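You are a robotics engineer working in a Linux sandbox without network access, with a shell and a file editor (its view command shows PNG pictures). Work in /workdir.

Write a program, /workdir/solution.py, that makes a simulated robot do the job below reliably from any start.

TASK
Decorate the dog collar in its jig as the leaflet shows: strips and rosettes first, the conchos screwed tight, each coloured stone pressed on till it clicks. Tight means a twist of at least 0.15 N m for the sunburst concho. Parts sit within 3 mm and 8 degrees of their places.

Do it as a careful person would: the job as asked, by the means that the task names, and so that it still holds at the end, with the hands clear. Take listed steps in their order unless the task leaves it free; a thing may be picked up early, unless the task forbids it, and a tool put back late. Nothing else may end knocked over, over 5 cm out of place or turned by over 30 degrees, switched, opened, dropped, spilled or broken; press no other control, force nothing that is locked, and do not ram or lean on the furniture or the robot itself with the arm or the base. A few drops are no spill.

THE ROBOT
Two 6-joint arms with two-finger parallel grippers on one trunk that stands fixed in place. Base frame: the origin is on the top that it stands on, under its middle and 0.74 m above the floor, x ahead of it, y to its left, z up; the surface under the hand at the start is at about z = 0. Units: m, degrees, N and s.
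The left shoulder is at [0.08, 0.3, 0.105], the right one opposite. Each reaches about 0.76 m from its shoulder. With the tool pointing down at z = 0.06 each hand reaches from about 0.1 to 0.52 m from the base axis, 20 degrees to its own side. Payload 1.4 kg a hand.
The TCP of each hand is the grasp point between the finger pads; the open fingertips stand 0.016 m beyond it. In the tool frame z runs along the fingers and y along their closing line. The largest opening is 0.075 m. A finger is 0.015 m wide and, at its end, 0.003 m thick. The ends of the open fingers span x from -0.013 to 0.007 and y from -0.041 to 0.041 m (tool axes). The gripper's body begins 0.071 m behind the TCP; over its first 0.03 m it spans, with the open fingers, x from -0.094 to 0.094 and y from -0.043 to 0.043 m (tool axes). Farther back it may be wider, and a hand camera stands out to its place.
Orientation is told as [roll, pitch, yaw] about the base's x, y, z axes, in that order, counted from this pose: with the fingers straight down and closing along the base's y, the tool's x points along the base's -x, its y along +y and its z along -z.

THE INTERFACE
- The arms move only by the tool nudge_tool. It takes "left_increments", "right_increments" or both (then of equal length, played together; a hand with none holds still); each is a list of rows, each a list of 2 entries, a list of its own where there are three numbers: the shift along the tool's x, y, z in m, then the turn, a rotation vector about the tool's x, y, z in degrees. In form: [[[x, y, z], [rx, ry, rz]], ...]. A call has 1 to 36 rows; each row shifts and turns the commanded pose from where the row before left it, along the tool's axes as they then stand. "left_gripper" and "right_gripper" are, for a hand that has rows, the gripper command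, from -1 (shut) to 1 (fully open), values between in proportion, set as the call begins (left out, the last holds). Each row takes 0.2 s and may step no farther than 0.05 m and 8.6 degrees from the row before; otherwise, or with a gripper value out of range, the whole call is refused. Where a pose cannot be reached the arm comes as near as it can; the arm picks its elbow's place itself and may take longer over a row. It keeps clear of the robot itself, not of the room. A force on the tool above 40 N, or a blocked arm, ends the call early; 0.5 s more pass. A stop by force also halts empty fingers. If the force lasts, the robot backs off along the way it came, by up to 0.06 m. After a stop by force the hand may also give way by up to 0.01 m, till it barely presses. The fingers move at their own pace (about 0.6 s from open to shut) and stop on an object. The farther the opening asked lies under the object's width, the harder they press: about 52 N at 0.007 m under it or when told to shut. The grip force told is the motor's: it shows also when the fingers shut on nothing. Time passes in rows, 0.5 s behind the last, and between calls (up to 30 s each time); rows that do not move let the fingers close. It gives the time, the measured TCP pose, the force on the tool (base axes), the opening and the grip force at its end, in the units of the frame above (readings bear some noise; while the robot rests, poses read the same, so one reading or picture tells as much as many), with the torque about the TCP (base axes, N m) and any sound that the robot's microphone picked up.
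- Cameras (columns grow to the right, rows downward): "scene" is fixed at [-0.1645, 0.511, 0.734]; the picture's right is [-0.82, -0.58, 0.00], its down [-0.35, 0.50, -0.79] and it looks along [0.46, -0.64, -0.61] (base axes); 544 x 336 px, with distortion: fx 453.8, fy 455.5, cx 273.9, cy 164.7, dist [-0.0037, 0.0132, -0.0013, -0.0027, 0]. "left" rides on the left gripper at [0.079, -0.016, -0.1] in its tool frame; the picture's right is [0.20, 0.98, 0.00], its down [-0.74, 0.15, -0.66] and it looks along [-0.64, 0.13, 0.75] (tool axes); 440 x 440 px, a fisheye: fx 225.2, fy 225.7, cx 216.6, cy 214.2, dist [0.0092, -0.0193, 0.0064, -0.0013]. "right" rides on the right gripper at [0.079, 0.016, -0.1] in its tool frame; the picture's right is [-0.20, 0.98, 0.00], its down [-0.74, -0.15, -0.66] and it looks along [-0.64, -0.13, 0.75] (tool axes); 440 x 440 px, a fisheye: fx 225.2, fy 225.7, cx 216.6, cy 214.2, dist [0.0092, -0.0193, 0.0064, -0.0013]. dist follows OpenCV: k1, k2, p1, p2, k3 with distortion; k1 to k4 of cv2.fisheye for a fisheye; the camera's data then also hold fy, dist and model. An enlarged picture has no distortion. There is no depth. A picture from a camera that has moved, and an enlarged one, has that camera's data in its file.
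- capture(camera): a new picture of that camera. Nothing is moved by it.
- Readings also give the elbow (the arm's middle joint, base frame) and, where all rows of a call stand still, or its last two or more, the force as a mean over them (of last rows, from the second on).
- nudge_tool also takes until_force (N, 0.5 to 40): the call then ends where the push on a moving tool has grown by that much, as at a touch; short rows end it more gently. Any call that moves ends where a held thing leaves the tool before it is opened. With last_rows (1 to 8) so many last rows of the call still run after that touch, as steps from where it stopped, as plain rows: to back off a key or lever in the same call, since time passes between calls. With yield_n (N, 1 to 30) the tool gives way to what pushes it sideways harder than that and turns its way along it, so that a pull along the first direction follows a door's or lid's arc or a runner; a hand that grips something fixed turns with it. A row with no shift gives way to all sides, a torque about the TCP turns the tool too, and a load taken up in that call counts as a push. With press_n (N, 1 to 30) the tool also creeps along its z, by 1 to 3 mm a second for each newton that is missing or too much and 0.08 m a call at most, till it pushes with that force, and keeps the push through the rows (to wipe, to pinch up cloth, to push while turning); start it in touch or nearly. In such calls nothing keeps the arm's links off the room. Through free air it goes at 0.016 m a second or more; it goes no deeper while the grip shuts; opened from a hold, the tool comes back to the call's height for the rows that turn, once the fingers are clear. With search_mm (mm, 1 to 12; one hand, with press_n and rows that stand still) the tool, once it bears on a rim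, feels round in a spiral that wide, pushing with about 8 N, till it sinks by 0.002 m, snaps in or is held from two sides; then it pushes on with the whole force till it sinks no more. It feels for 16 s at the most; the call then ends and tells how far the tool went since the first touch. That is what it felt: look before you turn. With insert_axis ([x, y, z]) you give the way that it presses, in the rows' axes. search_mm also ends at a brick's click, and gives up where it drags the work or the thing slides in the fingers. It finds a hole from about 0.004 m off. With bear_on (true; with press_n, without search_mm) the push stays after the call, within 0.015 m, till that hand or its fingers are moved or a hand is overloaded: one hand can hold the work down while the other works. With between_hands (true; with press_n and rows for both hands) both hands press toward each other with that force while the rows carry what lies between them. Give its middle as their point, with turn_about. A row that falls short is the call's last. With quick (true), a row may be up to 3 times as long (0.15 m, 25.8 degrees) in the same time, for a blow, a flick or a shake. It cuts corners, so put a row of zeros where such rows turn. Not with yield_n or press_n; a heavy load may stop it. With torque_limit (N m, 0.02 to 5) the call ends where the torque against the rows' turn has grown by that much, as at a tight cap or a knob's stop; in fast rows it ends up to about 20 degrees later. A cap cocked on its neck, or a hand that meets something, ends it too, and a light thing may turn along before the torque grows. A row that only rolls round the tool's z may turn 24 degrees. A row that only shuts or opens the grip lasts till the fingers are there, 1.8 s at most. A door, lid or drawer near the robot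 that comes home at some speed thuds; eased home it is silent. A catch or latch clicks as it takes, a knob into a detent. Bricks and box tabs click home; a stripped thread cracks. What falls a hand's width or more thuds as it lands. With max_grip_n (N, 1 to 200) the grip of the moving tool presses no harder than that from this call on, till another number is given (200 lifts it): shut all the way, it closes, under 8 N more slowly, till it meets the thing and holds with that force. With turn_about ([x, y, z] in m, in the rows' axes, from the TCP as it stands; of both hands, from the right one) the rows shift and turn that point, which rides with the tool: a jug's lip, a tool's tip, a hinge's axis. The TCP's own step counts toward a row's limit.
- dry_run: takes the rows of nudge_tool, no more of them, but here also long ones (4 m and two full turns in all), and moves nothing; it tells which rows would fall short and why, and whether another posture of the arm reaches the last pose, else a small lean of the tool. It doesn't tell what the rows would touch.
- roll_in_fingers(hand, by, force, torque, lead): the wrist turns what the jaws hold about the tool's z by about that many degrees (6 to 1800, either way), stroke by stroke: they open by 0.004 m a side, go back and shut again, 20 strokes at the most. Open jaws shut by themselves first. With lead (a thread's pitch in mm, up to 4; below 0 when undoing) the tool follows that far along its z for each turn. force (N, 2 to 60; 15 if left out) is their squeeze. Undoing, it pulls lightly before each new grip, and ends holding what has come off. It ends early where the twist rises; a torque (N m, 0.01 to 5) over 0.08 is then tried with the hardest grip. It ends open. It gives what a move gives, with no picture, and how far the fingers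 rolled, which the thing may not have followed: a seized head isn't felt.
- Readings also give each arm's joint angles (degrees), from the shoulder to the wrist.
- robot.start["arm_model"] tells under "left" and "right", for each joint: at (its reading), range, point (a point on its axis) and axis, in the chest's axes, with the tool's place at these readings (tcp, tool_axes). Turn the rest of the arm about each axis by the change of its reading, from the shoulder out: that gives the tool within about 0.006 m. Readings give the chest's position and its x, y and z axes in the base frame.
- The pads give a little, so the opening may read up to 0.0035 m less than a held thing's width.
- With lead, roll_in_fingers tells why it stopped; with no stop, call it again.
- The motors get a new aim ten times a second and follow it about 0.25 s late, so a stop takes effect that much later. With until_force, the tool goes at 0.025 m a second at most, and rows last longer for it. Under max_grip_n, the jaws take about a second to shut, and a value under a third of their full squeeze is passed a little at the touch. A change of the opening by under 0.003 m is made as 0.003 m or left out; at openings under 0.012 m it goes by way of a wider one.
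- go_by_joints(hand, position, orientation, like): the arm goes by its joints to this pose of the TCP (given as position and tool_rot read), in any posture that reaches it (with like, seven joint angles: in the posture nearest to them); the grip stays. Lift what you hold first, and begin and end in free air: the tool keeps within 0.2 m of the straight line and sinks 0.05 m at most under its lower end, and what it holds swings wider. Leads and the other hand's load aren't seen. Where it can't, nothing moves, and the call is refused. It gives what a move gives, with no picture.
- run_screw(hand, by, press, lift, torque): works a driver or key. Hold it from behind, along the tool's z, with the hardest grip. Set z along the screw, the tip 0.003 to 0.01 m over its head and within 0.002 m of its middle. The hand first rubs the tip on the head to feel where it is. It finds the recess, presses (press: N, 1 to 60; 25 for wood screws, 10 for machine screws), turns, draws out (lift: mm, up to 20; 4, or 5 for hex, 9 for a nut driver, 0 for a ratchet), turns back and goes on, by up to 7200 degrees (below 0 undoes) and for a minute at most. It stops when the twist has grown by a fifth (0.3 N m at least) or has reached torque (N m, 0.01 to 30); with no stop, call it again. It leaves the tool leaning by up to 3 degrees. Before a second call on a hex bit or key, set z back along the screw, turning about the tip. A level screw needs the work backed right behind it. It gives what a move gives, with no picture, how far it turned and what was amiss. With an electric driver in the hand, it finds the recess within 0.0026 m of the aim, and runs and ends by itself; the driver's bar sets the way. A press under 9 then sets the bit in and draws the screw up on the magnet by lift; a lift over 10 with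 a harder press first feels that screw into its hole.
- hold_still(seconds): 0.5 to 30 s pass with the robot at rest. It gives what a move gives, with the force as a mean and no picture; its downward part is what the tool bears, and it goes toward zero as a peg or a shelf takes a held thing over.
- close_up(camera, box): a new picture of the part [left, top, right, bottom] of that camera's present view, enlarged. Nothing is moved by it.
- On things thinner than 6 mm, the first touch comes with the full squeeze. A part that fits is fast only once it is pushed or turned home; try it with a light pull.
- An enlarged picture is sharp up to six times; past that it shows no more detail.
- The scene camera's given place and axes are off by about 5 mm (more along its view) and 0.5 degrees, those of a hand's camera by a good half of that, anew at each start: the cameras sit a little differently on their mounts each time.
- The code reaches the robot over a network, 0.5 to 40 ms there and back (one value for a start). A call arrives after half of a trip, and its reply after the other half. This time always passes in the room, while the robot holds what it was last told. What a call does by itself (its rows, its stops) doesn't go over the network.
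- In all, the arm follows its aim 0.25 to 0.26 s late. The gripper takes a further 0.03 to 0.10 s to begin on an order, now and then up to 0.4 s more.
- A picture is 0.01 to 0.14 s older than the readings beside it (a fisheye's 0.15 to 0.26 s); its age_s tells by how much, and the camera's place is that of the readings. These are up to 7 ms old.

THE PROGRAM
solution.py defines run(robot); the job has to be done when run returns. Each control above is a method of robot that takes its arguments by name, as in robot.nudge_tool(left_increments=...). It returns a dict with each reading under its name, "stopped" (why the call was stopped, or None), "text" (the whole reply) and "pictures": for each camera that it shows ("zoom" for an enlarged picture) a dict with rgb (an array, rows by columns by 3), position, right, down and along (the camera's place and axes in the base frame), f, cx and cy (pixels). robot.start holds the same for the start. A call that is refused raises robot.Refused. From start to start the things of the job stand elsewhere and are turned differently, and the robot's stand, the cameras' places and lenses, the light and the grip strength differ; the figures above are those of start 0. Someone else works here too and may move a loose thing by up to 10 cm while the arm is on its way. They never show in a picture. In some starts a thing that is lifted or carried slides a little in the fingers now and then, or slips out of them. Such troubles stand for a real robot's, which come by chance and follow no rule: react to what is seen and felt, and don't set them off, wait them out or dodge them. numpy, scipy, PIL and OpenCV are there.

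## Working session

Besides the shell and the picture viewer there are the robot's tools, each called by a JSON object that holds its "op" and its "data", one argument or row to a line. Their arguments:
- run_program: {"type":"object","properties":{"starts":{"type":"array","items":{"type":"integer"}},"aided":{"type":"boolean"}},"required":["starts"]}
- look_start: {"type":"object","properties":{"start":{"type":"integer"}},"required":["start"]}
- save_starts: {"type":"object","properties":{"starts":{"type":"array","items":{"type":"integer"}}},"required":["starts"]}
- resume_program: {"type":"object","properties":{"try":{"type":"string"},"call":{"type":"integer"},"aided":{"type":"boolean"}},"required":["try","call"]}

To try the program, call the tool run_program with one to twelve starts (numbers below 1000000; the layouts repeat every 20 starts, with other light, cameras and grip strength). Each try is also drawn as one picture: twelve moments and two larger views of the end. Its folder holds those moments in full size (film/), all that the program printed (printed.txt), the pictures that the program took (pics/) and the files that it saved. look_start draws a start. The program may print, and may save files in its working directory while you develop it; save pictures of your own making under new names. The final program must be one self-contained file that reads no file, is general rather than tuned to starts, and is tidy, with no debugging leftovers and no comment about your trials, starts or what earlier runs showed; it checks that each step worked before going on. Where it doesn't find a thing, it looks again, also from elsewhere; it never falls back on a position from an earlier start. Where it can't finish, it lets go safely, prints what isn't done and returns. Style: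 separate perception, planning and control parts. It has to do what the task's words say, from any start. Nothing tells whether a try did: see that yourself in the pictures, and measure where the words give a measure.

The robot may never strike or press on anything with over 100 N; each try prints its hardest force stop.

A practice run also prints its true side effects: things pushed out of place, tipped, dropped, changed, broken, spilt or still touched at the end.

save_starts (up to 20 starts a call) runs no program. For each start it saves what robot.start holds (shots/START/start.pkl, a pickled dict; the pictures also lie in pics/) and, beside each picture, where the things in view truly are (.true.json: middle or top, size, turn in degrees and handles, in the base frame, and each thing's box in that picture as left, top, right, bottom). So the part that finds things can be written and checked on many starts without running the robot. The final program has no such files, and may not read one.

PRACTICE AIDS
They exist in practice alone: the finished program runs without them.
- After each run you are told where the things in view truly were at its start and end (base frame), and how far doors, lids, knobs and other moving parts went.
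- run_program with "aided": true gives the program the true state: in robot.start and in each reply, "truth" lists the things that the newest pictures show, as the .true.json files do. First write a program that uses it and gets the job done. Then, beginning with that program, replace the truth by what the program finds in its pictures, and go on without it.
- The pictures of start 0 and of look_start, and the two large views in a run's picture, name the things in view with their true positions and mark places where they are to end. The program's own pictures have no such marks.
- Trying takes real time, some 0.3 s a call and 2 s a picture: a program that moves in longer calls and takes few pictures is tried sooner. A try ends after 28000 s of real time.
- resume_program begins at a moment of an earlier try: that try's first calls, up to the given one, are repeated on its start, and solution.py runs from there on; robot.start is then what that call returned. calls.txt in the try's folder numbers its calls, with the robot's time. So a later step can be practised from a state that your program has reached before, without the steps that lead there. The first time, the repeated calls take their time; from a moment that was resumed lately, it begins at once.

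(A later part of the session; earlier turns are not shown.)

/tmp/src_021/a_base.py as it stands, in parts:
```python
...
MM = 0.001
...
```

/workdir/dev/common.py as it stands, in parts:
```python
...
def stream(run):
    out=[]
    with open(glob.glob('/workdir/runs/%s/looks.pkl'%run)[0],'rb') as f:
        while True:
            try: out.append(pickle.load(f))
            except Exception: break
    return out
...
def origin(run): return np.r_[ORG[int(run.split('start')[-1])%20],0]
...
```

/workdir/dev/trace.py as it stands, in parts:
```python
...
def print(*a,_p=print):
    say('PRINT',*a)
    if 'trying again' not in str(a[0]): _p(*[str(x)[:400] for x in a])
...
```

View /workdir/pics/m1.png

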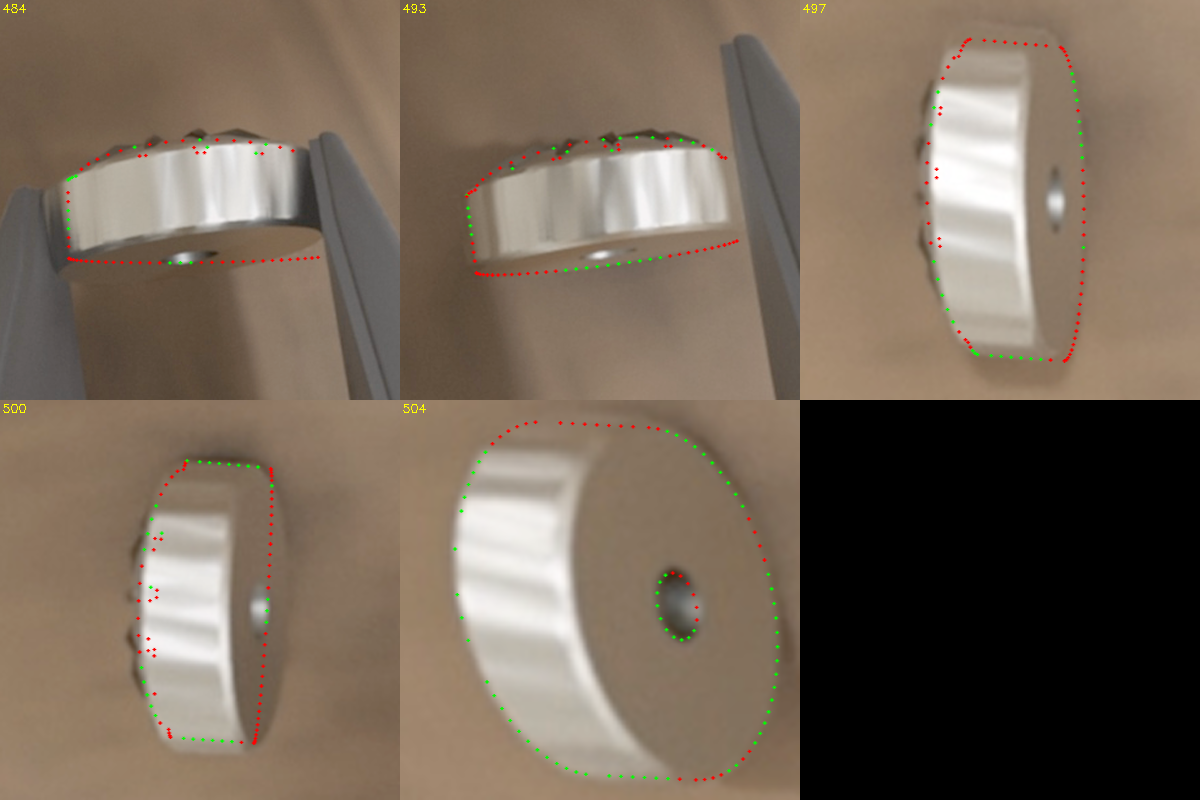

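```bash
cd /workdir/dev && cat > tr.py <<'E'
from common import *
# usage: tr.py RUN kind lo hi : changes of the true places
run,kind,lo,hi=sys.argv[1],sys.argv[2],int(sys.argv[3]),int(sys.argv[4]); o=origin(run); seen=set()
for k in stream(run):
    if lo<=k['n']<=hi:
        for t in k['truth']:
            s=tuple(((np.array(t['centre'])-o)/MM).round().astype(int).tolist()+[t.get('tilt')])
            if kind in t['name'] and s not in seen: seen.add(s); print(k['n'],s,end='; ')
print()
E
F='  look|PRINT|collar|settle|STOPPED|discover stone.*None|travel|JUMP'
awk '$1>=437 && $1<=575' ../runs/024_start94/verbose.txt | grep -v -E "$F" | cut -c1-125; python3 tr.py 024_start94 concho 430 580;
```

```text
437 TROUBLE the right hand was stopped: stopped in row 5 (right hand): the held thing left the tool; the commanded pose is no
443   discover concho [  97.9 -297.6] silver concho [  97.6 -296.9   11.3] t173 0.62
446 GRASP concho -0.054 ('right', 'silver concho [  97.6 -296.9   11.3] t173', '[ 100.5 -307.6   18.5] [-75  44   0]', 0.037,
450   refresh True silver concho [  98.4 -297.8   11.0] t173
452 GRASP concho -0.054 ('right', 'silver concho [  98.4 -297.8   11.0] t173', '[ 101.1 -308.5   18.1] [-69  44   6]', 0.037,
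456   refresh True silver concho [  98.2 -297.7   11.0] t172
458   glide [ 1.5  0.7 12.4  0.0  0.1 -0.4] F [2.1 0.5 4.7] q [18, -127, -72, 200, -18, 65] [-4, -10, -13, 4, -9, -7]
459   glide [ 1.2  0.2 14.2  0.0  0.1 -0.5] F [0.3 1.5 6.2] q [5, -152, -74, 227, -20, 55] [-4, -10, -13, 4, -9, -7]
461   glide [ 0.8  0.3  2.5  0.2  0.1 -0.1] F [ 1.9 -2.0  1.9] q [9, 7, -28, 59, -10, 13] [-4, -10, -13, 4, -9, -7]
461 TROUBLE the fingers didn't get down beside the concho
467 GRASP concho -0.054 ('right', 'silver concho [  98.2 -297.7   11.0] t172', '[  96.7 -308.5   18.1] [-92  44   6]', 0.037,
471   refresh True silver concho [  98.0 -297.8   11.0] t172
472 GRASP concho -0.054 ('right', 'silver concho [  98.0 -297.8   11.0] t172', '[  94.4 -308.1   18.1] [-103   44    6]', 0.0
475   discover concho [  98.4 -298.4] silver concho [  97.9 -298.5   11.7] t152 0.67
475   refresh True silver concho [  97.9 -298.5   11.7] t152
475 TROUBLE the concho doesn't lie as it seemed to
481 GRASP concho -0.054 ('right', 'silver concho [  97.9 -298.5   11.7] t152', '[  99.3 -285.5   19.9] [-96 -44   0]', 0.037,
485   discover concho [  98.2 -295.9] silver concho [  98.2 -298.2   11.1] t179 0.50
485   refresh True silver concho [  98.2 -298.2   11.1] t179
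489 GRASP concho -0.054 ('right', 'silver concho [  98.2 -298.2   11.1] t179', '[  88.1 -301.0   18.2] [ 15 -44   0]', 0.037,
493   discover concho [  98.3 -298.3] silver concho [  99.1 -296.7   11.0] t179 0.50
493   refresh True silver concho [  99.1 -296.7   11.0] t179
496 GRASP concho -0.054 ('right', 'silver concho [  99.1 -296.7   11.0] t179', '[  88.9 -299.4   18.2] [ 15 -44   0]', 0.037,
500   discover concho [  99.2 -296.7] silver concho [ 100.7 -297.3   11.1] t180 0.48
500   refresh True silver concho [ 100.7 -297.3   11.1] t180
502   glide [ 1.2 -0.7  0.6 -0.0 -0.2  0.1] F [-0.6  0.5 -0.9] q [-5, 17, -8, -22, -13, -12] [-12, 0, -5, -1, -8, -3]
504   shut 25 0.0254 24.1
505 TROUBLE the right hand was stopped: stopped in row 9 (right hand): the held thing left the tool; the commanded pose is no
511   discover concho [  91.5 -297.8] silver concho [  94.7 -297.1   11.1] t178 0.44
514   discover stone [  58.8 -197.0] white stone [  52.2 -200.4    4.7] t36 0.47
516 GRASP concho -0.054 ('right', 'silver concho [  94.7 -297.1   11.1] t178', '[  84.6 -299.9   18.2] [ 15 -44   0]', 0.037,
520   discover concho [  94.9 -297.1] silver concho [  96.2 -298.1   11.0] t179 0.50
520   refresh True silver concho [  96.2 -298.1   11.0] t179
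523 GRASP concho -0.054 ('right', 'silver concho [  96.2 -298.1   11.0] t179', '[  86.0 -300.8   18.2] [ 15 -44   0]', 0.037,
527   discover concho [  96.2 -298.0] silver concho [  96.8 -297.8   11.1] t179 0.49
527   refresh True silver concho [  96.8 -297.8   11.1] t179
529   glide [-0.1 -0.7  0.8  0.0 -0.1 -0.2] F [-0.2  0.6  0.7] q [-20, -12, 11, -8, -17, -3] [-2, -9, -13, 18, 8, 6]
531   shut 25 0.0254 25.8
532 REST [  86.0 -294.9   24.5] [59 44  0] 0.745834645614443 1.6s
535 TROUBLE the concho isn't in the fingers as it was
537   glide [ 7.4  0.4 11.0  0.2 -2.1  0.2] F [ 2.5 -0.1  6.8] q [-6, -154, -133, 71, 37, -16] [-2, -9, -13, 18, 8, 6]
538   glide [ 7.6 -0.1 12.8  0.0 -2.4  0.4] F [2.7 0.4 7.3] q [-4, -194, -119, 75, 62, -18] [-2, -9, -13, 18, 8, 6]
540   glide [ 6.6  0.3  2.1 -0.1 -2.3  0.1] F [ 0.6 -0.7  1.7] q [0, -59, -48, -104, 52, 20] [-2, -9, -13, 18, 8, 6]
544   discover concho [  87.1 -304.8] None 0.17
544   refresh False silver concho [  89.9 -300.0   25.2] t93
545   discover concho [  94.3 -291.0] silver concho [  96.2 -290.4    0.0] t0 0.86
545 GRASP concho -0.054 ('right', 'silver concho [  96.2 -290.4    0.0] t0', '[  96.2 -290.4   19.0] [60  0  0]', 0.037, 0.7)
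549   refresh True silver concho [  96.5 -290.3    0.0] t0
550   refresh False white stone [  52.2 -200.4    4.7] t36
550 GRASP concho -0.054 ('right', 'silver concho [  96.5 -290.3    0.0] t0', '[  96.5 -290.3   19.0] [60  0  0]', 0.037, 0.7)
553   refresh True silver concho [  96.7 -290.3    0.0] t0
555   glide [-0.0 -0.4  0.2  0.0  0.0 -0.0] F [ 0.6 -1.7 -0.3] q [-12, 10, 5, -8, -9, -12] [3, -8, -12, 17, 7, 5]
557   shut 25 0.0254 25.7
561   held firm 0.71 [ 0.4  0.0 -0.1  0.2 -0.0  0.5] [ 0.2  0.0 17.8]
561   PART at [-0.8  0.1 38.2] tilt 0.7
561   on rosette [-0.4 -0.4  2.4 -0.4 -0.6 -1.4] 0.67
561   on concho None 0.02
564   held firm 0.68 [-0.0 -0.0  0.1  0.2  0.2  0.0] [ 0.2 -0.0 17.9]
564   PART at [-0.8  0.3 24.8] tilt 0.1
566   glide [-0.1 -0.2  0.9  0.1  0.1 -0.1] F [ 0.4 -0.3  0.6] q [-5, 2, -2, 9, -12, 8] [-2, -14, -9, 11, 3, -3]
568   held firm 0.72 [-0.1  0.0 -0.6  0.1  0.4 -0.1] [ 0.2 -0.0 17.3]
568   PART at [-0.2 -0.0 20.0] tilt 0.2
571   stroke h=19.1 [5, 4] 0.0254
431 (0, 53, 22, 0); 431 (94, -268, 9, 19); 431 (0, -1, 22, 0); 442 (98, -297, 5, 180); 510 (94, -297, 5, 180); 535 (84, -302, 30, 94); 544 (96, -291, 5, 0); 561 (-1, -55, 43, 1); 564 (-1, -54, 30, 0); 568 (0, -55, 25, 0); 
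```

```bash
cd /workdir/dev && F='  look|PRINT|collar|STOPPED|discover stone.*None|JUMP'
awk '($1>=166 && $1<=184) || ($1>=440 && $1<=520)' ../runs/024_start96/verbose.txt | grep -v -E "$F" | cut -c1-125; python3 tr.py 024_start96 concho 430 520; echo 88;  awk '($1>=284 && $1<=300)' ../runs/024_start88/verbose.txt | grep -v -E "$F" | cut -c1-125;
```

```text
166   travel r 3 [ 85.4 195.6  56.5] [30  0  0] err [ 2.5 -2.2  2.1]
169   refresh True teal rosette [ 85.3 195.8  16.0] t0
170   discover strip [236.0  78.8] None 0.34
170 GRASP rosette -0.054 ('right', 'teal rosette [ 85.3 195.8  16.0] t0', '[ 85.3 195.8  31.5] [30  0  0]', 0.0465, 2.0) 0.2s
172   settle [ 0.6  1.1  0.9  0.1 -0.1 -0.0] F [0.0 0.6 0.0] q [5, 25, -48, 18, 3, 4] [-3, -14, 14, -5, -1, 1]
174   refresh True teal rosette [ 85.5 195.5  16.0] t0
176   glide [-0.8 -0.6 -2.1 -0.3  0.2 -0.0] F [-0.2  0.8 -0.4] q [8, 35, 1, 7, 8, 5] [-3, -14, 14, -5, -1, 1]
177   glide [-0.4  0.9  0.6  0.2  0.0 -0.2] F [-1.3 -0.2 -0.3] q [7, 5, -13, -2, -12, 22] [-3, -14, 14, -5, -1, 1]
178   glide [-0.6 -1.6 -2.7 -0.4  0.4 -0.1] F [ 1.3  0.1 -0.3] q [-5, 36, 19, 6, 0, 2] [-3, -14, 14, -5, -1, 1]
178 TROUBLE the fingers didn't get down beside the rosette
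184   discover strip [235.8  84.2] None 0.32
184 GRASP rosette -0.054 ('right', 'teal rosette [ 85.5 195.5  16.0] t0', '[ 85.5 195.5  31.5] [-15   0   0]', 0.0465, 3.2) 0
443   on concho [ 0.1 -0.1 -0.0  0.3  0.4  4.3] 0.88
443 DONE the silver concho +0 mm from the middle t=985 real=1215
443 GRASP concho -0.054 ('right', 'silver concho [194.0 260.7   0.0] t0', '[193.4 258.6  18.8] [-60   6   6]', 0.033, 15.0) 3
444   travel r 3 [193.4 258.6  43.8] [-60   6   6] err [ 3.6 -0.4 -1.5]
447   refresh True silver concho [193.4 265.5   0.0] t0
448 GRASP concho -0.054 ('right', 'silver concho [193.4 265.5   0.0] t0', '[192.9 263.3  18.9] [-60   6   6]', 0.033, 14.3) 1
451   settle [ 1.0  0.6  5.7  0.3 -0.5  0.0] F [-0.3 -0.2  1.0] q [0, -3, -122, 68, 14, -4] [3, -34, 50, -50, -1, 2]
453   discover concho [193.4 265.5] silver concho [193.4 258.9  -0.0] t0 0.72
453   refresh True silver concho [193.4 258.9  -0.0] t0
453 TROUBLE the concho doesn't lie as it seemed to
459 GRASP concho -0.054 ('right', 'silver concho [193.4 258.9  -0.0] t0', '[191.4 257.8  18.8] [165   6  -6]', 0.033, 16.6) 3
461   travel r 3 [191.4 257.8  43.8] [165   6  -6] err [-0.2 -1.1  2.6]
464   refresh True silver concho [191.3 260.2   0.0] t0
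467 GRASP concho -0.054 ('right', 'silver concho [191.3 260.2   0.0] t0', '[189.4 259.1  18.9] [165   6  -6]', 0.033, 15.8) 2
470   settle [ 1.2  0.5  2.5  0.4 -0.4  0.1] F [-1.1 -3.2 -0.7] q [-9, -37, 92, -42, 6, -18] [5, 2, -50, 3, -3, 10]
472   refresh True silver concho [192.4 259.2   0.0] t0
474   glide [ 1.2  2.3  5.1  0.7 -0.6 -0.0] F [ 0.0 -1.3 -0.1] q [3, -42, 26, -32, 17, 1] [5, 2, -50, 3, -3, 10]
475   glide [ 2.2  3.0  7.8  0.9 -0.9  0.1] F [-2.6 -3.0 -0.4] q [-2, -57, 2, -29, 23, -19] [5, 2, -50, 3, -3, 10]
477   glide [ 1.1  2.6  0.9  0.5 -0.3 -0.1] F [1.3 2.1 1.7] q [1, 26, -17, -19, -1, 7] [5, 2, -50, 3, -3, 10]
477 TROUBLE the fingers didn't get down beside the concho
484   discover stone [14.7 75.3] silver concho [20.2 76.9  7.7] t34 0.44
484 GRASP concho -0.054 ('right', 'silver concho [192.4 259.2   0.0] t0', '[192.0 257.8  18.9] [165   0  -6]', 0.037, 19.4) 1
485   travel r 1 [192.0 257.8  43.9] [165   1  -8] err [ -3.1  -3.1 -14.6]
488   discover concho [192.4 259.2] silver concho [195.8 263.1   3.2] t0 0.67
488   refresh True silver concho [195.8 263.1   3.2] t0
488 GRASP concho -0.054 ('right', 'silver concho [195.8 263.1   3.2] t0', '[195.3 260.9  22.1] [-60   6   6]', 0.037, 19.5) 3
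490   travel r 3 [195.3 260.9  47.1] [-60   7   9] err [-2.9 -0.8 -9.7]
493   refresh True silver concho [196.9 261.1   0.0] t0
494   discover concho [17.2 76.9] None 0.27
494   refresh False silver concho [20.2 76.9  7.7] t34
495 GRASP concho -0.054 ('right', 'silver concho [196.9 261.1   0.0] t0', '[196.4 259.0  18.8] [-60   6   6]', 0.033, 19.8) 2
500   settle [-1.6 -1.1 -5.5 -0.3  0.7 -0.2] F [-3.5 -3.4 -1.9] q [-4, -59, 242, -116, -27, 15] [8, 36, -50, 50, 8, 1]
502   refresh True silver concho [194.4 260.4   0.0] t0
504   glide [-0.0  1.0  2.3  0.3  0.0 -0.1] F [-4.3 -3.0 -1.3] q [-7, -24, -20, -9, -28, 13] [8, 36, -50, 50, 8, 1]
505   glide [-0.1  1.5  4.6  0.8 -0.0  0.1] F [3.4 2.5 3.1] q [-14, -71, 32, -50, -66, -13] [8, 36, -50, 50, 8, 1]
506   glide [ 0.1  0.9  5.1  0.4 -0.4 -0.0] F [-5.6 -4.7 -1.3] q [-3, -112, 90, -77, -7, 11] [8, 36, -50, 50, 8, 1]
508   shut 25 0.0 7.1
508 TROUBLE the fingers missed the concho
513 GRASP concho -0.054 ('left', 'silver concho [194.4 260.4   0.0] t0', '[194.4 260.4  19.0] [0 0 0]', 0.037, 20.5) 3.1s
514   travel r 3 [  12.0 -200.0  140.0] [0 0 0] err [3.4 0.8 0.5]
515   travel l 3 [194.4 260.4  44.0] [0 0 0] err [-1.1 -0.3  6.7]
518   refresh True silver concho [195.1 264.8   0.0] t0
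518 GRASP concho -0.054 ('left', 'silver concho [195.1 264.8   0.0] t0', '[195.0 264.8  19.0] [0 0 0]', 0.037, 20.0) 2.6s
520   settle [-1.2  0.9 -1.1  0.1  0.2  0.0] F [-1.4  0.4 -0.4] q [-4, 2, 53, -15, -2, -2] [1, -9, -24, 6, 1, 1]
443 (193, 260, 5, 0); 443 (0, -1, 22, 0); 443 (0, 53, 22, 0); 453 (192, 259, 5, 0); 472 (193, 259, 5, 0); 482 (194, 262, 5, 0); 502 (190, 260, 5, 0); 513 (196, 268, 5, 0); 
88
286   refresh True teal rosette [ 85.8 193.9  16.0] t0
286 GRASP rosette -0.054 ('right', 'teal rosette [ 85.8 193.9  16.0] t0', '[ 85.8 193.9  31.5] [-30   0   0]', 0.0465, 2.4) 0
288   settle [ 0.0 -0.4  0.1  0.2 -0.1  0.3] F [-0.2  0.5 -0.5] q [2, -9, 47, -48, 1, -19] [-5, -14, -10, 16, -2, 1]
290   refresh True teal rosette [ 85.8 193.9  16.0] t0
292   glide [-0.4 -0.3 -1.2 -0.1  0.2 -0.0] F [0.7 0.6 1.1] q [3, 30, 10, -10, -7, -2] [-5, -14, -10, 16, -2, 1]
293   glide [-0.1 -1.1  1.3 -0.1  0.1 -0.1] F [-0.5 -1.0 -0.2] q [-3, -3, 9, 14, 2, 3] [-5, -14, -10, 16, -2, 1]
294   glide [-0.4 -0.4 -0.4 -0.1  0.2 -0.0] F [-0.1 -0.2 -0.3] q [2, 27, -2, 6, -7, -3] [-5, -14, -10, 16, -2, 1]
294 TROUBLE the fingers didn't get down beside the rosette
299 GRASP rosette -0.054 ('right', 'teal rosette [ 85.8 193.9  16.0] t0', '[ 85.8 193.9  31.5] [0 0 0]', 0.0465, 3.6) 0.2s
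300   travel r 3 [ 85.8 193.9  56.5] [0 0 0] err [1.1 0.9 2.3]
```

```bash
cd /workdir && ls && wc -l src/* && cat build.sh && cat src/g_job.py
```

```text
build.sh
dev
looks.pkl
mont.py
pics
runs
shots
solution.py
src
start0
truth20.txt
verbose.txt
   223 src/a_base.py
   445 src/b_shapes.py
   357 src/c_picture.py
   433 src/d_parts.py
   396 src/e_plan.py
   228 src/f_hand.py
   398 src/g_job.py
  2480 total
#!/bin/bash
cd /workdir; cat src/[a-z]_*.py "$@" > solution.py; python3 -c "import solution"


class Job:
    """Does the leaflet's steps in their order, one hand at a time."""

    PASSES, STROKES = 14, 30
    SQUEEZE = {"strip": 15, "rosette": 15, "concho": 25, "stone": 200}
    # Where, in millimetres along the tool's x and y, a hole tries for its pin in turn.
    DIPS = ((0, 0), (0, 0), (0.9, 0), (-0.9, 0), (0, 0.8), (0, -0.8), (1.7, 0), (-1.7, 0))
    # The twist, as it reads with the wrist's friction, that tells of a concho's bearing on
    # its rosette, and the twist that it is tightened to.
    SNUG, TIGHT = 0.13, 0.33

    def __init__(self, robot):
        self.robot = robot
        bench = self.find_bench()
        self.hands = [Hand(robot, name, bench) for name in HANDS]
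        self.scene = Scene(nearest_x=0.112 - bench[0, 3])
        self.planner = Planner(self.scene, self.hands)
        self.rounds, self.doubted, self.abandoned = 0, None, []

    @property
    def hand(self):
        return self.planner.working

    def find_bench(self):
        for attempt in range(4):
            reply = self.robot.capture(camera="scene") if attempt else self.robot.start
            picture = Picture(reply["pictures"]["scene"])
            bench, score = find_bench(Look([picture], picture.stated_pose))
            if score > 0.25:
                return bench
        raise Hopeless("the jig isn't in view")

    # ---- moving and looking

    def go(self, hand, tool):
        """Takes the hand to the pose, after the other one has made way."""
        if self.hand is not hand:
            self.go(self.hand, self.planner.parking(self.hand))
        self.planner.working = hand
        route = self.planner.route(hand, tool)
        if route is None or not hand.travel(*route):
            self.planner.balked.append((hand, tool))
            raise Trouble(f"the {hand.name} hand didn't get to its goal")

    def look(self, close_up=None):
        return self.hand.look(self.scene.landmarks, close_up)

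    def take_in(self, look, sure=None):
        self.scene.update(look, partial(self.hand.enlarge, look), sure)

    def survey(self):
        """Shows each hand's camera the bench and its own fingers, and finds the parts."""
        views = list(self.planner.views(0))
        for hand in self.hands:
            with suppress(Trouble, self.robot.Refused):
                hand.jump(shifted(hand.tool, [-0.03, 0, 0]))
            fingers = []
            for view in [view for owner, view in views if owner is hand]:
                with suppress(Trouble):
                    self.go(hand, view)
                look = self.look()
                if len(fingers) < 3:
                    fingers.append(hand.finger_pictures())
                if look.fit:
                    self.take_in(look)
            mount = fit_mount(fingers, hand.opening, hand.model.mount)
            if mount is not None:
                hand.model.mount = mount
            self.look()

    def search(self, seat):
        """Looks over the table till a part for the seat is found; gives a grasp at it."""
        for _ in range(3):
            self.rounds += 1
            views = list(self.planner.views(self.rounds))
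            while views:
                hand, view = views.pop(int(np.argmin([np.linalg.norm(
                    view[:2, 3] - self.hand.tool[:2, 3]) + (hand is not self.hand) for hand, view in views])))
                self.go(hand, view)
                self.take_in(self.look())
                grasp = self.planner.grasp(seat)
                if grasp:
                    return grasp
        raise Hopeless(f"no {seat.shape.colour} {seat.shape.name} was found within reach")

    # ---- taking a part and putting it down

    def approach(self, seat):
        """Brings a hand over a part for the seat that it sees there; gives the grasp."""
        seen = None
        for tries in range(8):
            inertia = 3.0 * (tries - 1) if seen else 0.0
            grasp = self.planner.grasp(seat, inertia) or self.search(seat)
            if grasp.part is seen and self.planner.is_over(grasp, 35 * DEG):
                return grasp
            self.go(grasp.hand, shifted(grasp.tool, 0.025 * UP))
            self.hand.set_opening(grasp.opening)
            look = self.look(grasp.part.close_up)
            seen = grasp.part if self.scene.refresh(look, grasp.part) else None
            self.take_in(look, seen)
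        raise Trouble(f"no {seat.shape.name} stayed in sight")

    def take(self, grasp):
        """Shuts the fingers on the part, which they hover over."""
        hand, part = grasp.hand, grasp.part
        part.misses.append((hand, grasp.tool))
        if abs(hand.opening - grasp.opening) > 2 * MM:
            hand.set_opening(grasp.opening)
        tips = apply(grasp.tool, Gripper.skin(grasp.opening))[:, 2].min()
        hand.settle(shifted(grasp.tool, (min(part.solid.top - tips, 14 * MM) + 3 * MM) * UP))
        before = part.frame
        if not self.scene.refresh(self.look(part.close_up), part):
            raise Trouble(f"the {part.shape.name} is no longer under the hand")
        moved = part.middle - Part(part.shape, before).middle
        tipped = angle_between(part.frame[:3, 2], before[:3, 2])
        if np.linalg.norm(moved) > 4 * MM or tipped > (12 if part.tilt < 60 * DEG else 20) * DEG:
            raise Trouble(f"the {part.shape.name} doesn't lie as it seemed to")
        tool = grasp.tool if part.shape.name == "strip" else shifted(before @ inverse(grasp.grip), moved)
        short = hand.lower(shifted(tool, -0.3 * MM * UP))
        if short > part.shape.WAIST + 1 * MM:
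            raise Trouble(f"the fingers didn't get down beside the {part.shape.name}")
        hand.shut(self.SQUEEZE[part.shape.name])
        if not hand.has(part.shape):
            raise Trouble(f"the fingers missed the {part.shape.name}")
        part.misses.pop()
        self.scene.loose.remove(part)
        # The pads draw the part in a little; fingers that stayed short stand on its floor.
        drawn = shifted(part.frame, max(1 * MM, short - 1 * MM) * UP)
        hand.held = between_pads(Part(part.shape, inverse(hand.tool) @ drawn, part.misses))

    def check_held(self, look):
        """Finds the part in the fingers anew, as it may have slid."""
        hand = self.hand
        held = hand.has(hand.held.shape) and find_held(
            Look(look.pictures, hand.model.mount, hand.blockers()), hand.held)
        if not held:
            raise Trouble(f"the {hand.held.shape.name} isn't in the fingers as it was")
        hand.held.frame = held.frame

    def let_go(self, shape):
        """Opens the fingers a little wider than the part, and lifts them clear of it."""
        self.hand.held = None
        self.hand.set_opening(max(2 * shape.RADIUS + Planner.SPARE, self.hand.opening))
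        self.hand.rise(0.027)

    def release(self):
        """Leaves the held part where it is, and looks at how it lies."""
        part = self.hand.carried
        self.scene.loose.append(part)
        self.let_go(part.shape)
        look = self.look(part.close_up)
        self.take_in(look, part if self.scene.refresh(look, part) else None)

    def put_down(self, seat):
        """Sets the held part on a free place from which it can be taken for the seat."""
        hand = self.hand
        tool = self.planner.resting_place(hand, seat)
        if tool is None:
            raise Trouble(f"there is no free place for the {hand.held.shape.name}")
        floor = (Part(hand.held.shape, tool @ hand.held.frame)).solid.corners[:, 2].min()
        self.go(hand, shifted(tool, 0.015 * UP))
        look = self.look(hand.carried.close_up)
        with suppress(Trouble):
            self.check_held(look)
        lowest = Part(hand.held.shape, tool @ hand.held.frame).solid.corners[:, 2].min()
        hand.lower(shifted(tool, (floor - lowest - 0.3 * MM) * UP))
        self.release()

    # ---- setting a part on its seat

    def sight(self, seat):
        """Finds the collar and the held part anew; gives the look and the part's place on it."""
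        part = self.hand.carried
        look = self.look((part.middle - 5 * MM * UP, max(part.shape.SPAN + 8 * MM, 0.033)))
        self.check_held(look)
        self.scene.find_collar(look, seat.y)
        return look, apply(inverse(self.scene.collar_pose), self.hand.carried.frame[:3, 3])

    def held_yaw(self, seat):
        """The yaw of the held part on the seat: a strip's is that of the pins."""
        yaw = yaw_of(inverse(self.scene.seated(seat).frame) @ self.hand.carried.frame)
        return yaw - wrapped(yaw, np.pi) if seat.shape.name == "strip" else yaw

    def holding(self, seat, height):
        return self.planner.holding(self.hand.held.frame, seat, self.held_yaw(seat), height)

    def thread(self, seat, yaw):
        """Lowers the held part onto the seat's pin."""
        hand = self.hand
        self.go(hand, self.planner.holding(hand.held.frame, seat, yaw, seat.entry + 0.015))
        look, _ = self.sight(seat)
        if seat.base and not self.scene.find_on(look, seat.base):
            self.doubted = seat.base
            raise Trouble(f"{seat.base} isn't seen in its place")
        other = self.scene.find_on(look, seat) if seat.shape.name in ("concho", "stone") else None
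        if other:
            self.scene.note(other)
            raise Trouble(f"a {seat.shape.name} is on the pin already")
        depth = seat.threaded + (-1.2 if seat.base else 0.3) * MM
        for aside in self.DIPS:
            hand.settle(self.holding(seat, seat.entry + 2.5 * MM))
            self.sight(seat)
            hand.glide(self.holding(seat, depth) @ pose(np.r_[aside, 0] * MM))
            _, place = self.sight(seat)
            if np.hypot(place[0], place[1] - seat.y) < 2 * MM and place[2] < (seat.threaded + seat.entry) / 2:
                return
            hand.glide(shifted(hand.tool, (seat.entry + 2.5 * MM - place[2]) * UP))
        raise Trouble(f"the {seat.shape.name} didn't find its pin")

    def snap(self, seat):
        """Presses the held stone home, harder and harder till it clicks."""
        hand = self.hand
        hand.glide(self.holding(seat, seat.height))
        hand.press((15, 22, 30), lambda: hand.clicked)

    def stroke(self, seat, height, snug):
        """Turns the held concho clockwise as far as the wrist goes; gives the twist reached.

        The nearer its height is to the seat's, the more often the twist is read.
        """
        hand, grip = self.hand, self.hand.held.frame
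        sweep = self.planner.sweep(hand, grip, seat)
        if sweep is None:
            return 0.0
        middle = (sweep[0] + sweep[1]) / 2
        yaw, twist, firm = middle + wrapped(self.held_yaw(seat) - middle), 0.0, False
        stride = (120 if height > seat.height + 0.9 * MM else 15) * DEG
        while yaw > sweep[1] + 1 * DEG and twist < self.TIGHT:
            if snug and not firm:
                hand.shut(200)
                firm = True
            step = min(yaw - sweep[1], 4 * DEG if snug else stride)
            turns = np.linspace(yaw, yaw - step, max(4, int(step / (5 * DEG)) + 2))
            hand.follow([self.planner.holding(grip, seat, turn, height - 0.7 * MM) for turn in turns])
            yaw, twist = yaw - step, hand.twist
            snug = twist > self.SNUG
        hand.play([hand.joints] * 2)
        return twist

    def regrip(self, seat, yaw):
        """Lets go of the concho on its post and takes it again at that yaw; gives its height."""
        hand, grip = self.hand, self.planner.usual_grip(seat.shape)
        hand.held = None
        hand.set_opening(2 * seat.shape.RADIUS + 10 * MM)
        start = self.planner.holding(grip, seat, yaw, seat.height)
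        back = wrapped(tool_yaw(hand.tool) - tool_yaw(start) + 2.5) - 2.5
        clear = hand.tool[2, 3] - start[2, 3] + seat.height + 1.5 * MM
        hand.follow([self.planner.holding(grip, seat, yaw + turn, clear)
                     for turn in np.linspace(back, 0, int(abs(back) / (7 * DEG)) + 3)])
        part = self.inspect(seat)
        if part is None:
            raise Trouble("the concho isn't seen on its post")
        height = apply(inverse(self.scene.collar_pose), part.frame[:3, 3])[2]
        hand.settle(self.planner.holding(grip, seat, yaw, height), tries=1)
        hand.shut(self.SQUEEZE["concho"])
        if not hand.has(seat.shape):
            raise Trouble("the fingers missed the concho on its post")
        hand.held = Part(seat.shape, grip)
        return height

    def screw(self, seat):
        """Screws the held concho down, stroke by stroke; tells whether it came tight."""
        sweep = self.planner.sweep(self.hand, self.planner.usual_grip(seat.shape), seat)
        height = apply(inverse(self.scene.collar_pose), self.hand.carried.frame[:3, 3])[2]
        height, twist = min(height, seat.height + 2 * MM), 0.0
        for _ in range(self.STROKES if sweep else 0):
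            twist = self.stroke(seat, height, twist > self.SNUG)
            if twist >= self.TIGHT:
                return True
            height = self.regrip(seat, sweep[0])
        return False

    def inspect(self, seat):
        """Looks at the seat; gives the part that is on its pin, or None."""
        look = self.look((self.scene.seated(seat).middle, max(seat.shape.SPAN + 10 * MM, 0.033)))
        self.scene.find_collar(look, seat.y)
        return self.scene.find_on(look, seat)

    def fasten(self, seat):
        """Takes the part that is held on its pin home, lets go, and checks that it sits."""
        hand, name, misses = self.hand, seat.shape.name, self.hand.held.misses
        tight = name != "concho"
        with suppress(Trouble, self.robot.Refused):
            if name == "concho":
                tight = self.screw(seat)
            elif name == "stone":
                self.snap(seat)
        self.let_go(seat.shape)
        part = self.inspect(seat)
        low = part and (inverse(self.scene.seated(seat).frame) @ part.frame)[2, 3] < 1.5 * MM
        if not (hand.clicked if name == "stone" else tight and low):
            self.scene.note(Part(seat.shape, (part or self.scene.seated(seat)).frame, misses))
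            raise Trouble(f"the {name} doesn't sit yet")
        self.scene.filled.append(seat)
        hand.heard = ""

    # ---- the whole

    def work_on(self, seat):
        """Takes a part for the seat and either fastens it there or sets it down more handily."""
        grasp = self.approach(seat)
        hand, part = grasp.hand, grasp.part
        self.take(grasp)
        if not (seat.base and self.scene.is_on(part, seat)):
            hand.rise(0.021)
            hand.heard = ""
            suits = part.shape.colour == seat.shape.colour
            yaw = self.planner.seating(hand, seat) if suits else None
            if yaw is None:
                return self.put_down(seat)
            self.thread(seat, yaw)
            handicaps = {other: self.planner.handicap(other, seat) for other in self.hands}
            if handicaps[hand] > min(handicaps.values()) + 6:
                return self.release()
        return self.fasten(seat)

    def recover(self, seat):
        """Frees the hand after a trouble, and looks at what has become of things."""
        hand = self.hand
        hand.play([hand.aim] * 5)
        if hand.held and not hand.has(hand.held.shape):
            hand.held = None
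        if not hand.held:
            hand.set_opening(max(hand.opening + 5 * MM, 0.02))
        if hand.tool[2, 3] < Planner.CRUISE:
            hand.rise(0.027)
        clear = self.planner.reachable(hand, shifted(hand.tool, 5 * MM * UP))
        with suppress(Trouble, self.robot.Refused):
            hand.jump(hand.tool if clear is None else clear)
        if hand.held:
            self.put_down(seat)
        else:
            self.take_in(self.look())
        if self.doubted:
            self.verify(self.doubted)

    def verify(self, seat):
        """Looks at a filled seat with empty fingers, and reopens it if its part is gone."""
        above = self.planner.holding(np.eye(4), seat, 0.0, 0.06)[:3, 3]
        for aside in (0.0, 0.015, -0.015):
            view = self.planner.reachable(self.hand, pose(above + [0.02, aside, 0], self.hand.tool[:3, :3]))
            if view is not None:
                self.go(self.hand, view)
                if self.inspect(seat):
                    self.doubted = None
                    return
        self.doubted = None
        self.scene.filled.remove(seat)

    def abandon(self, seat):
        """Leaves a stone's seat as it is, as no later step needs it."""
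        if seat.shape.name != "stone":
            raise Hopeless(f"{seat} couldn't be fitted")
        self.scene.loose = [part for part in self.scene.loose if not self.scene.is_on(part, seat)]
        self.scene.filled.append(seat)
        self.abandoned.append(seat)

    def work(self):
        """Fills the seats in their order, with a limited number of passes for each."""
        passes, troubled = dict.fromkeys(self.scene.seats, 0), False
        self.survey()
        while self.scene.open_seats:
            seat = self.scene.open_seats[0]
            passes[seat] += 1
            if passes[seat] > self.PASSES:
                self.abandon(seat)
                continue
            try:
                if troubled:
                    self.recover(seat)
                troubled = False
                self.work_on(self.scene.open_seats[0])
            except (Trouble, self.robot.Refused) as trouble:
                print(f"{seat}: {trouble}; trying again")
                troubled = True

    def wind_up(self):
        """Sets down what is still held, and takes the hand clear of the bench."""
        for seat in (self.scene.open_seats + self.abandoned)[:1]:
            with suppress(Trouble, self.robot.Refused):
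                self.recover(seat)
        with suppress(Trouble, self.robot.Refused):
            self.go(self.hand, self.planner.parking(self.hand))


def run(robot):
    job = None
    try:
        job = Job(robot)
        job.work()
    except Hopeless as reason:
        print(f"Giving up: {reason}.")
    if job:
        job.wind_up()
    undone = job.abandoned + job.scene.open_seats if job else leaflet_steps()
    print("Not done: " + "; ".join(map(str, undone)) if undone else "The collar is decorated.")
```

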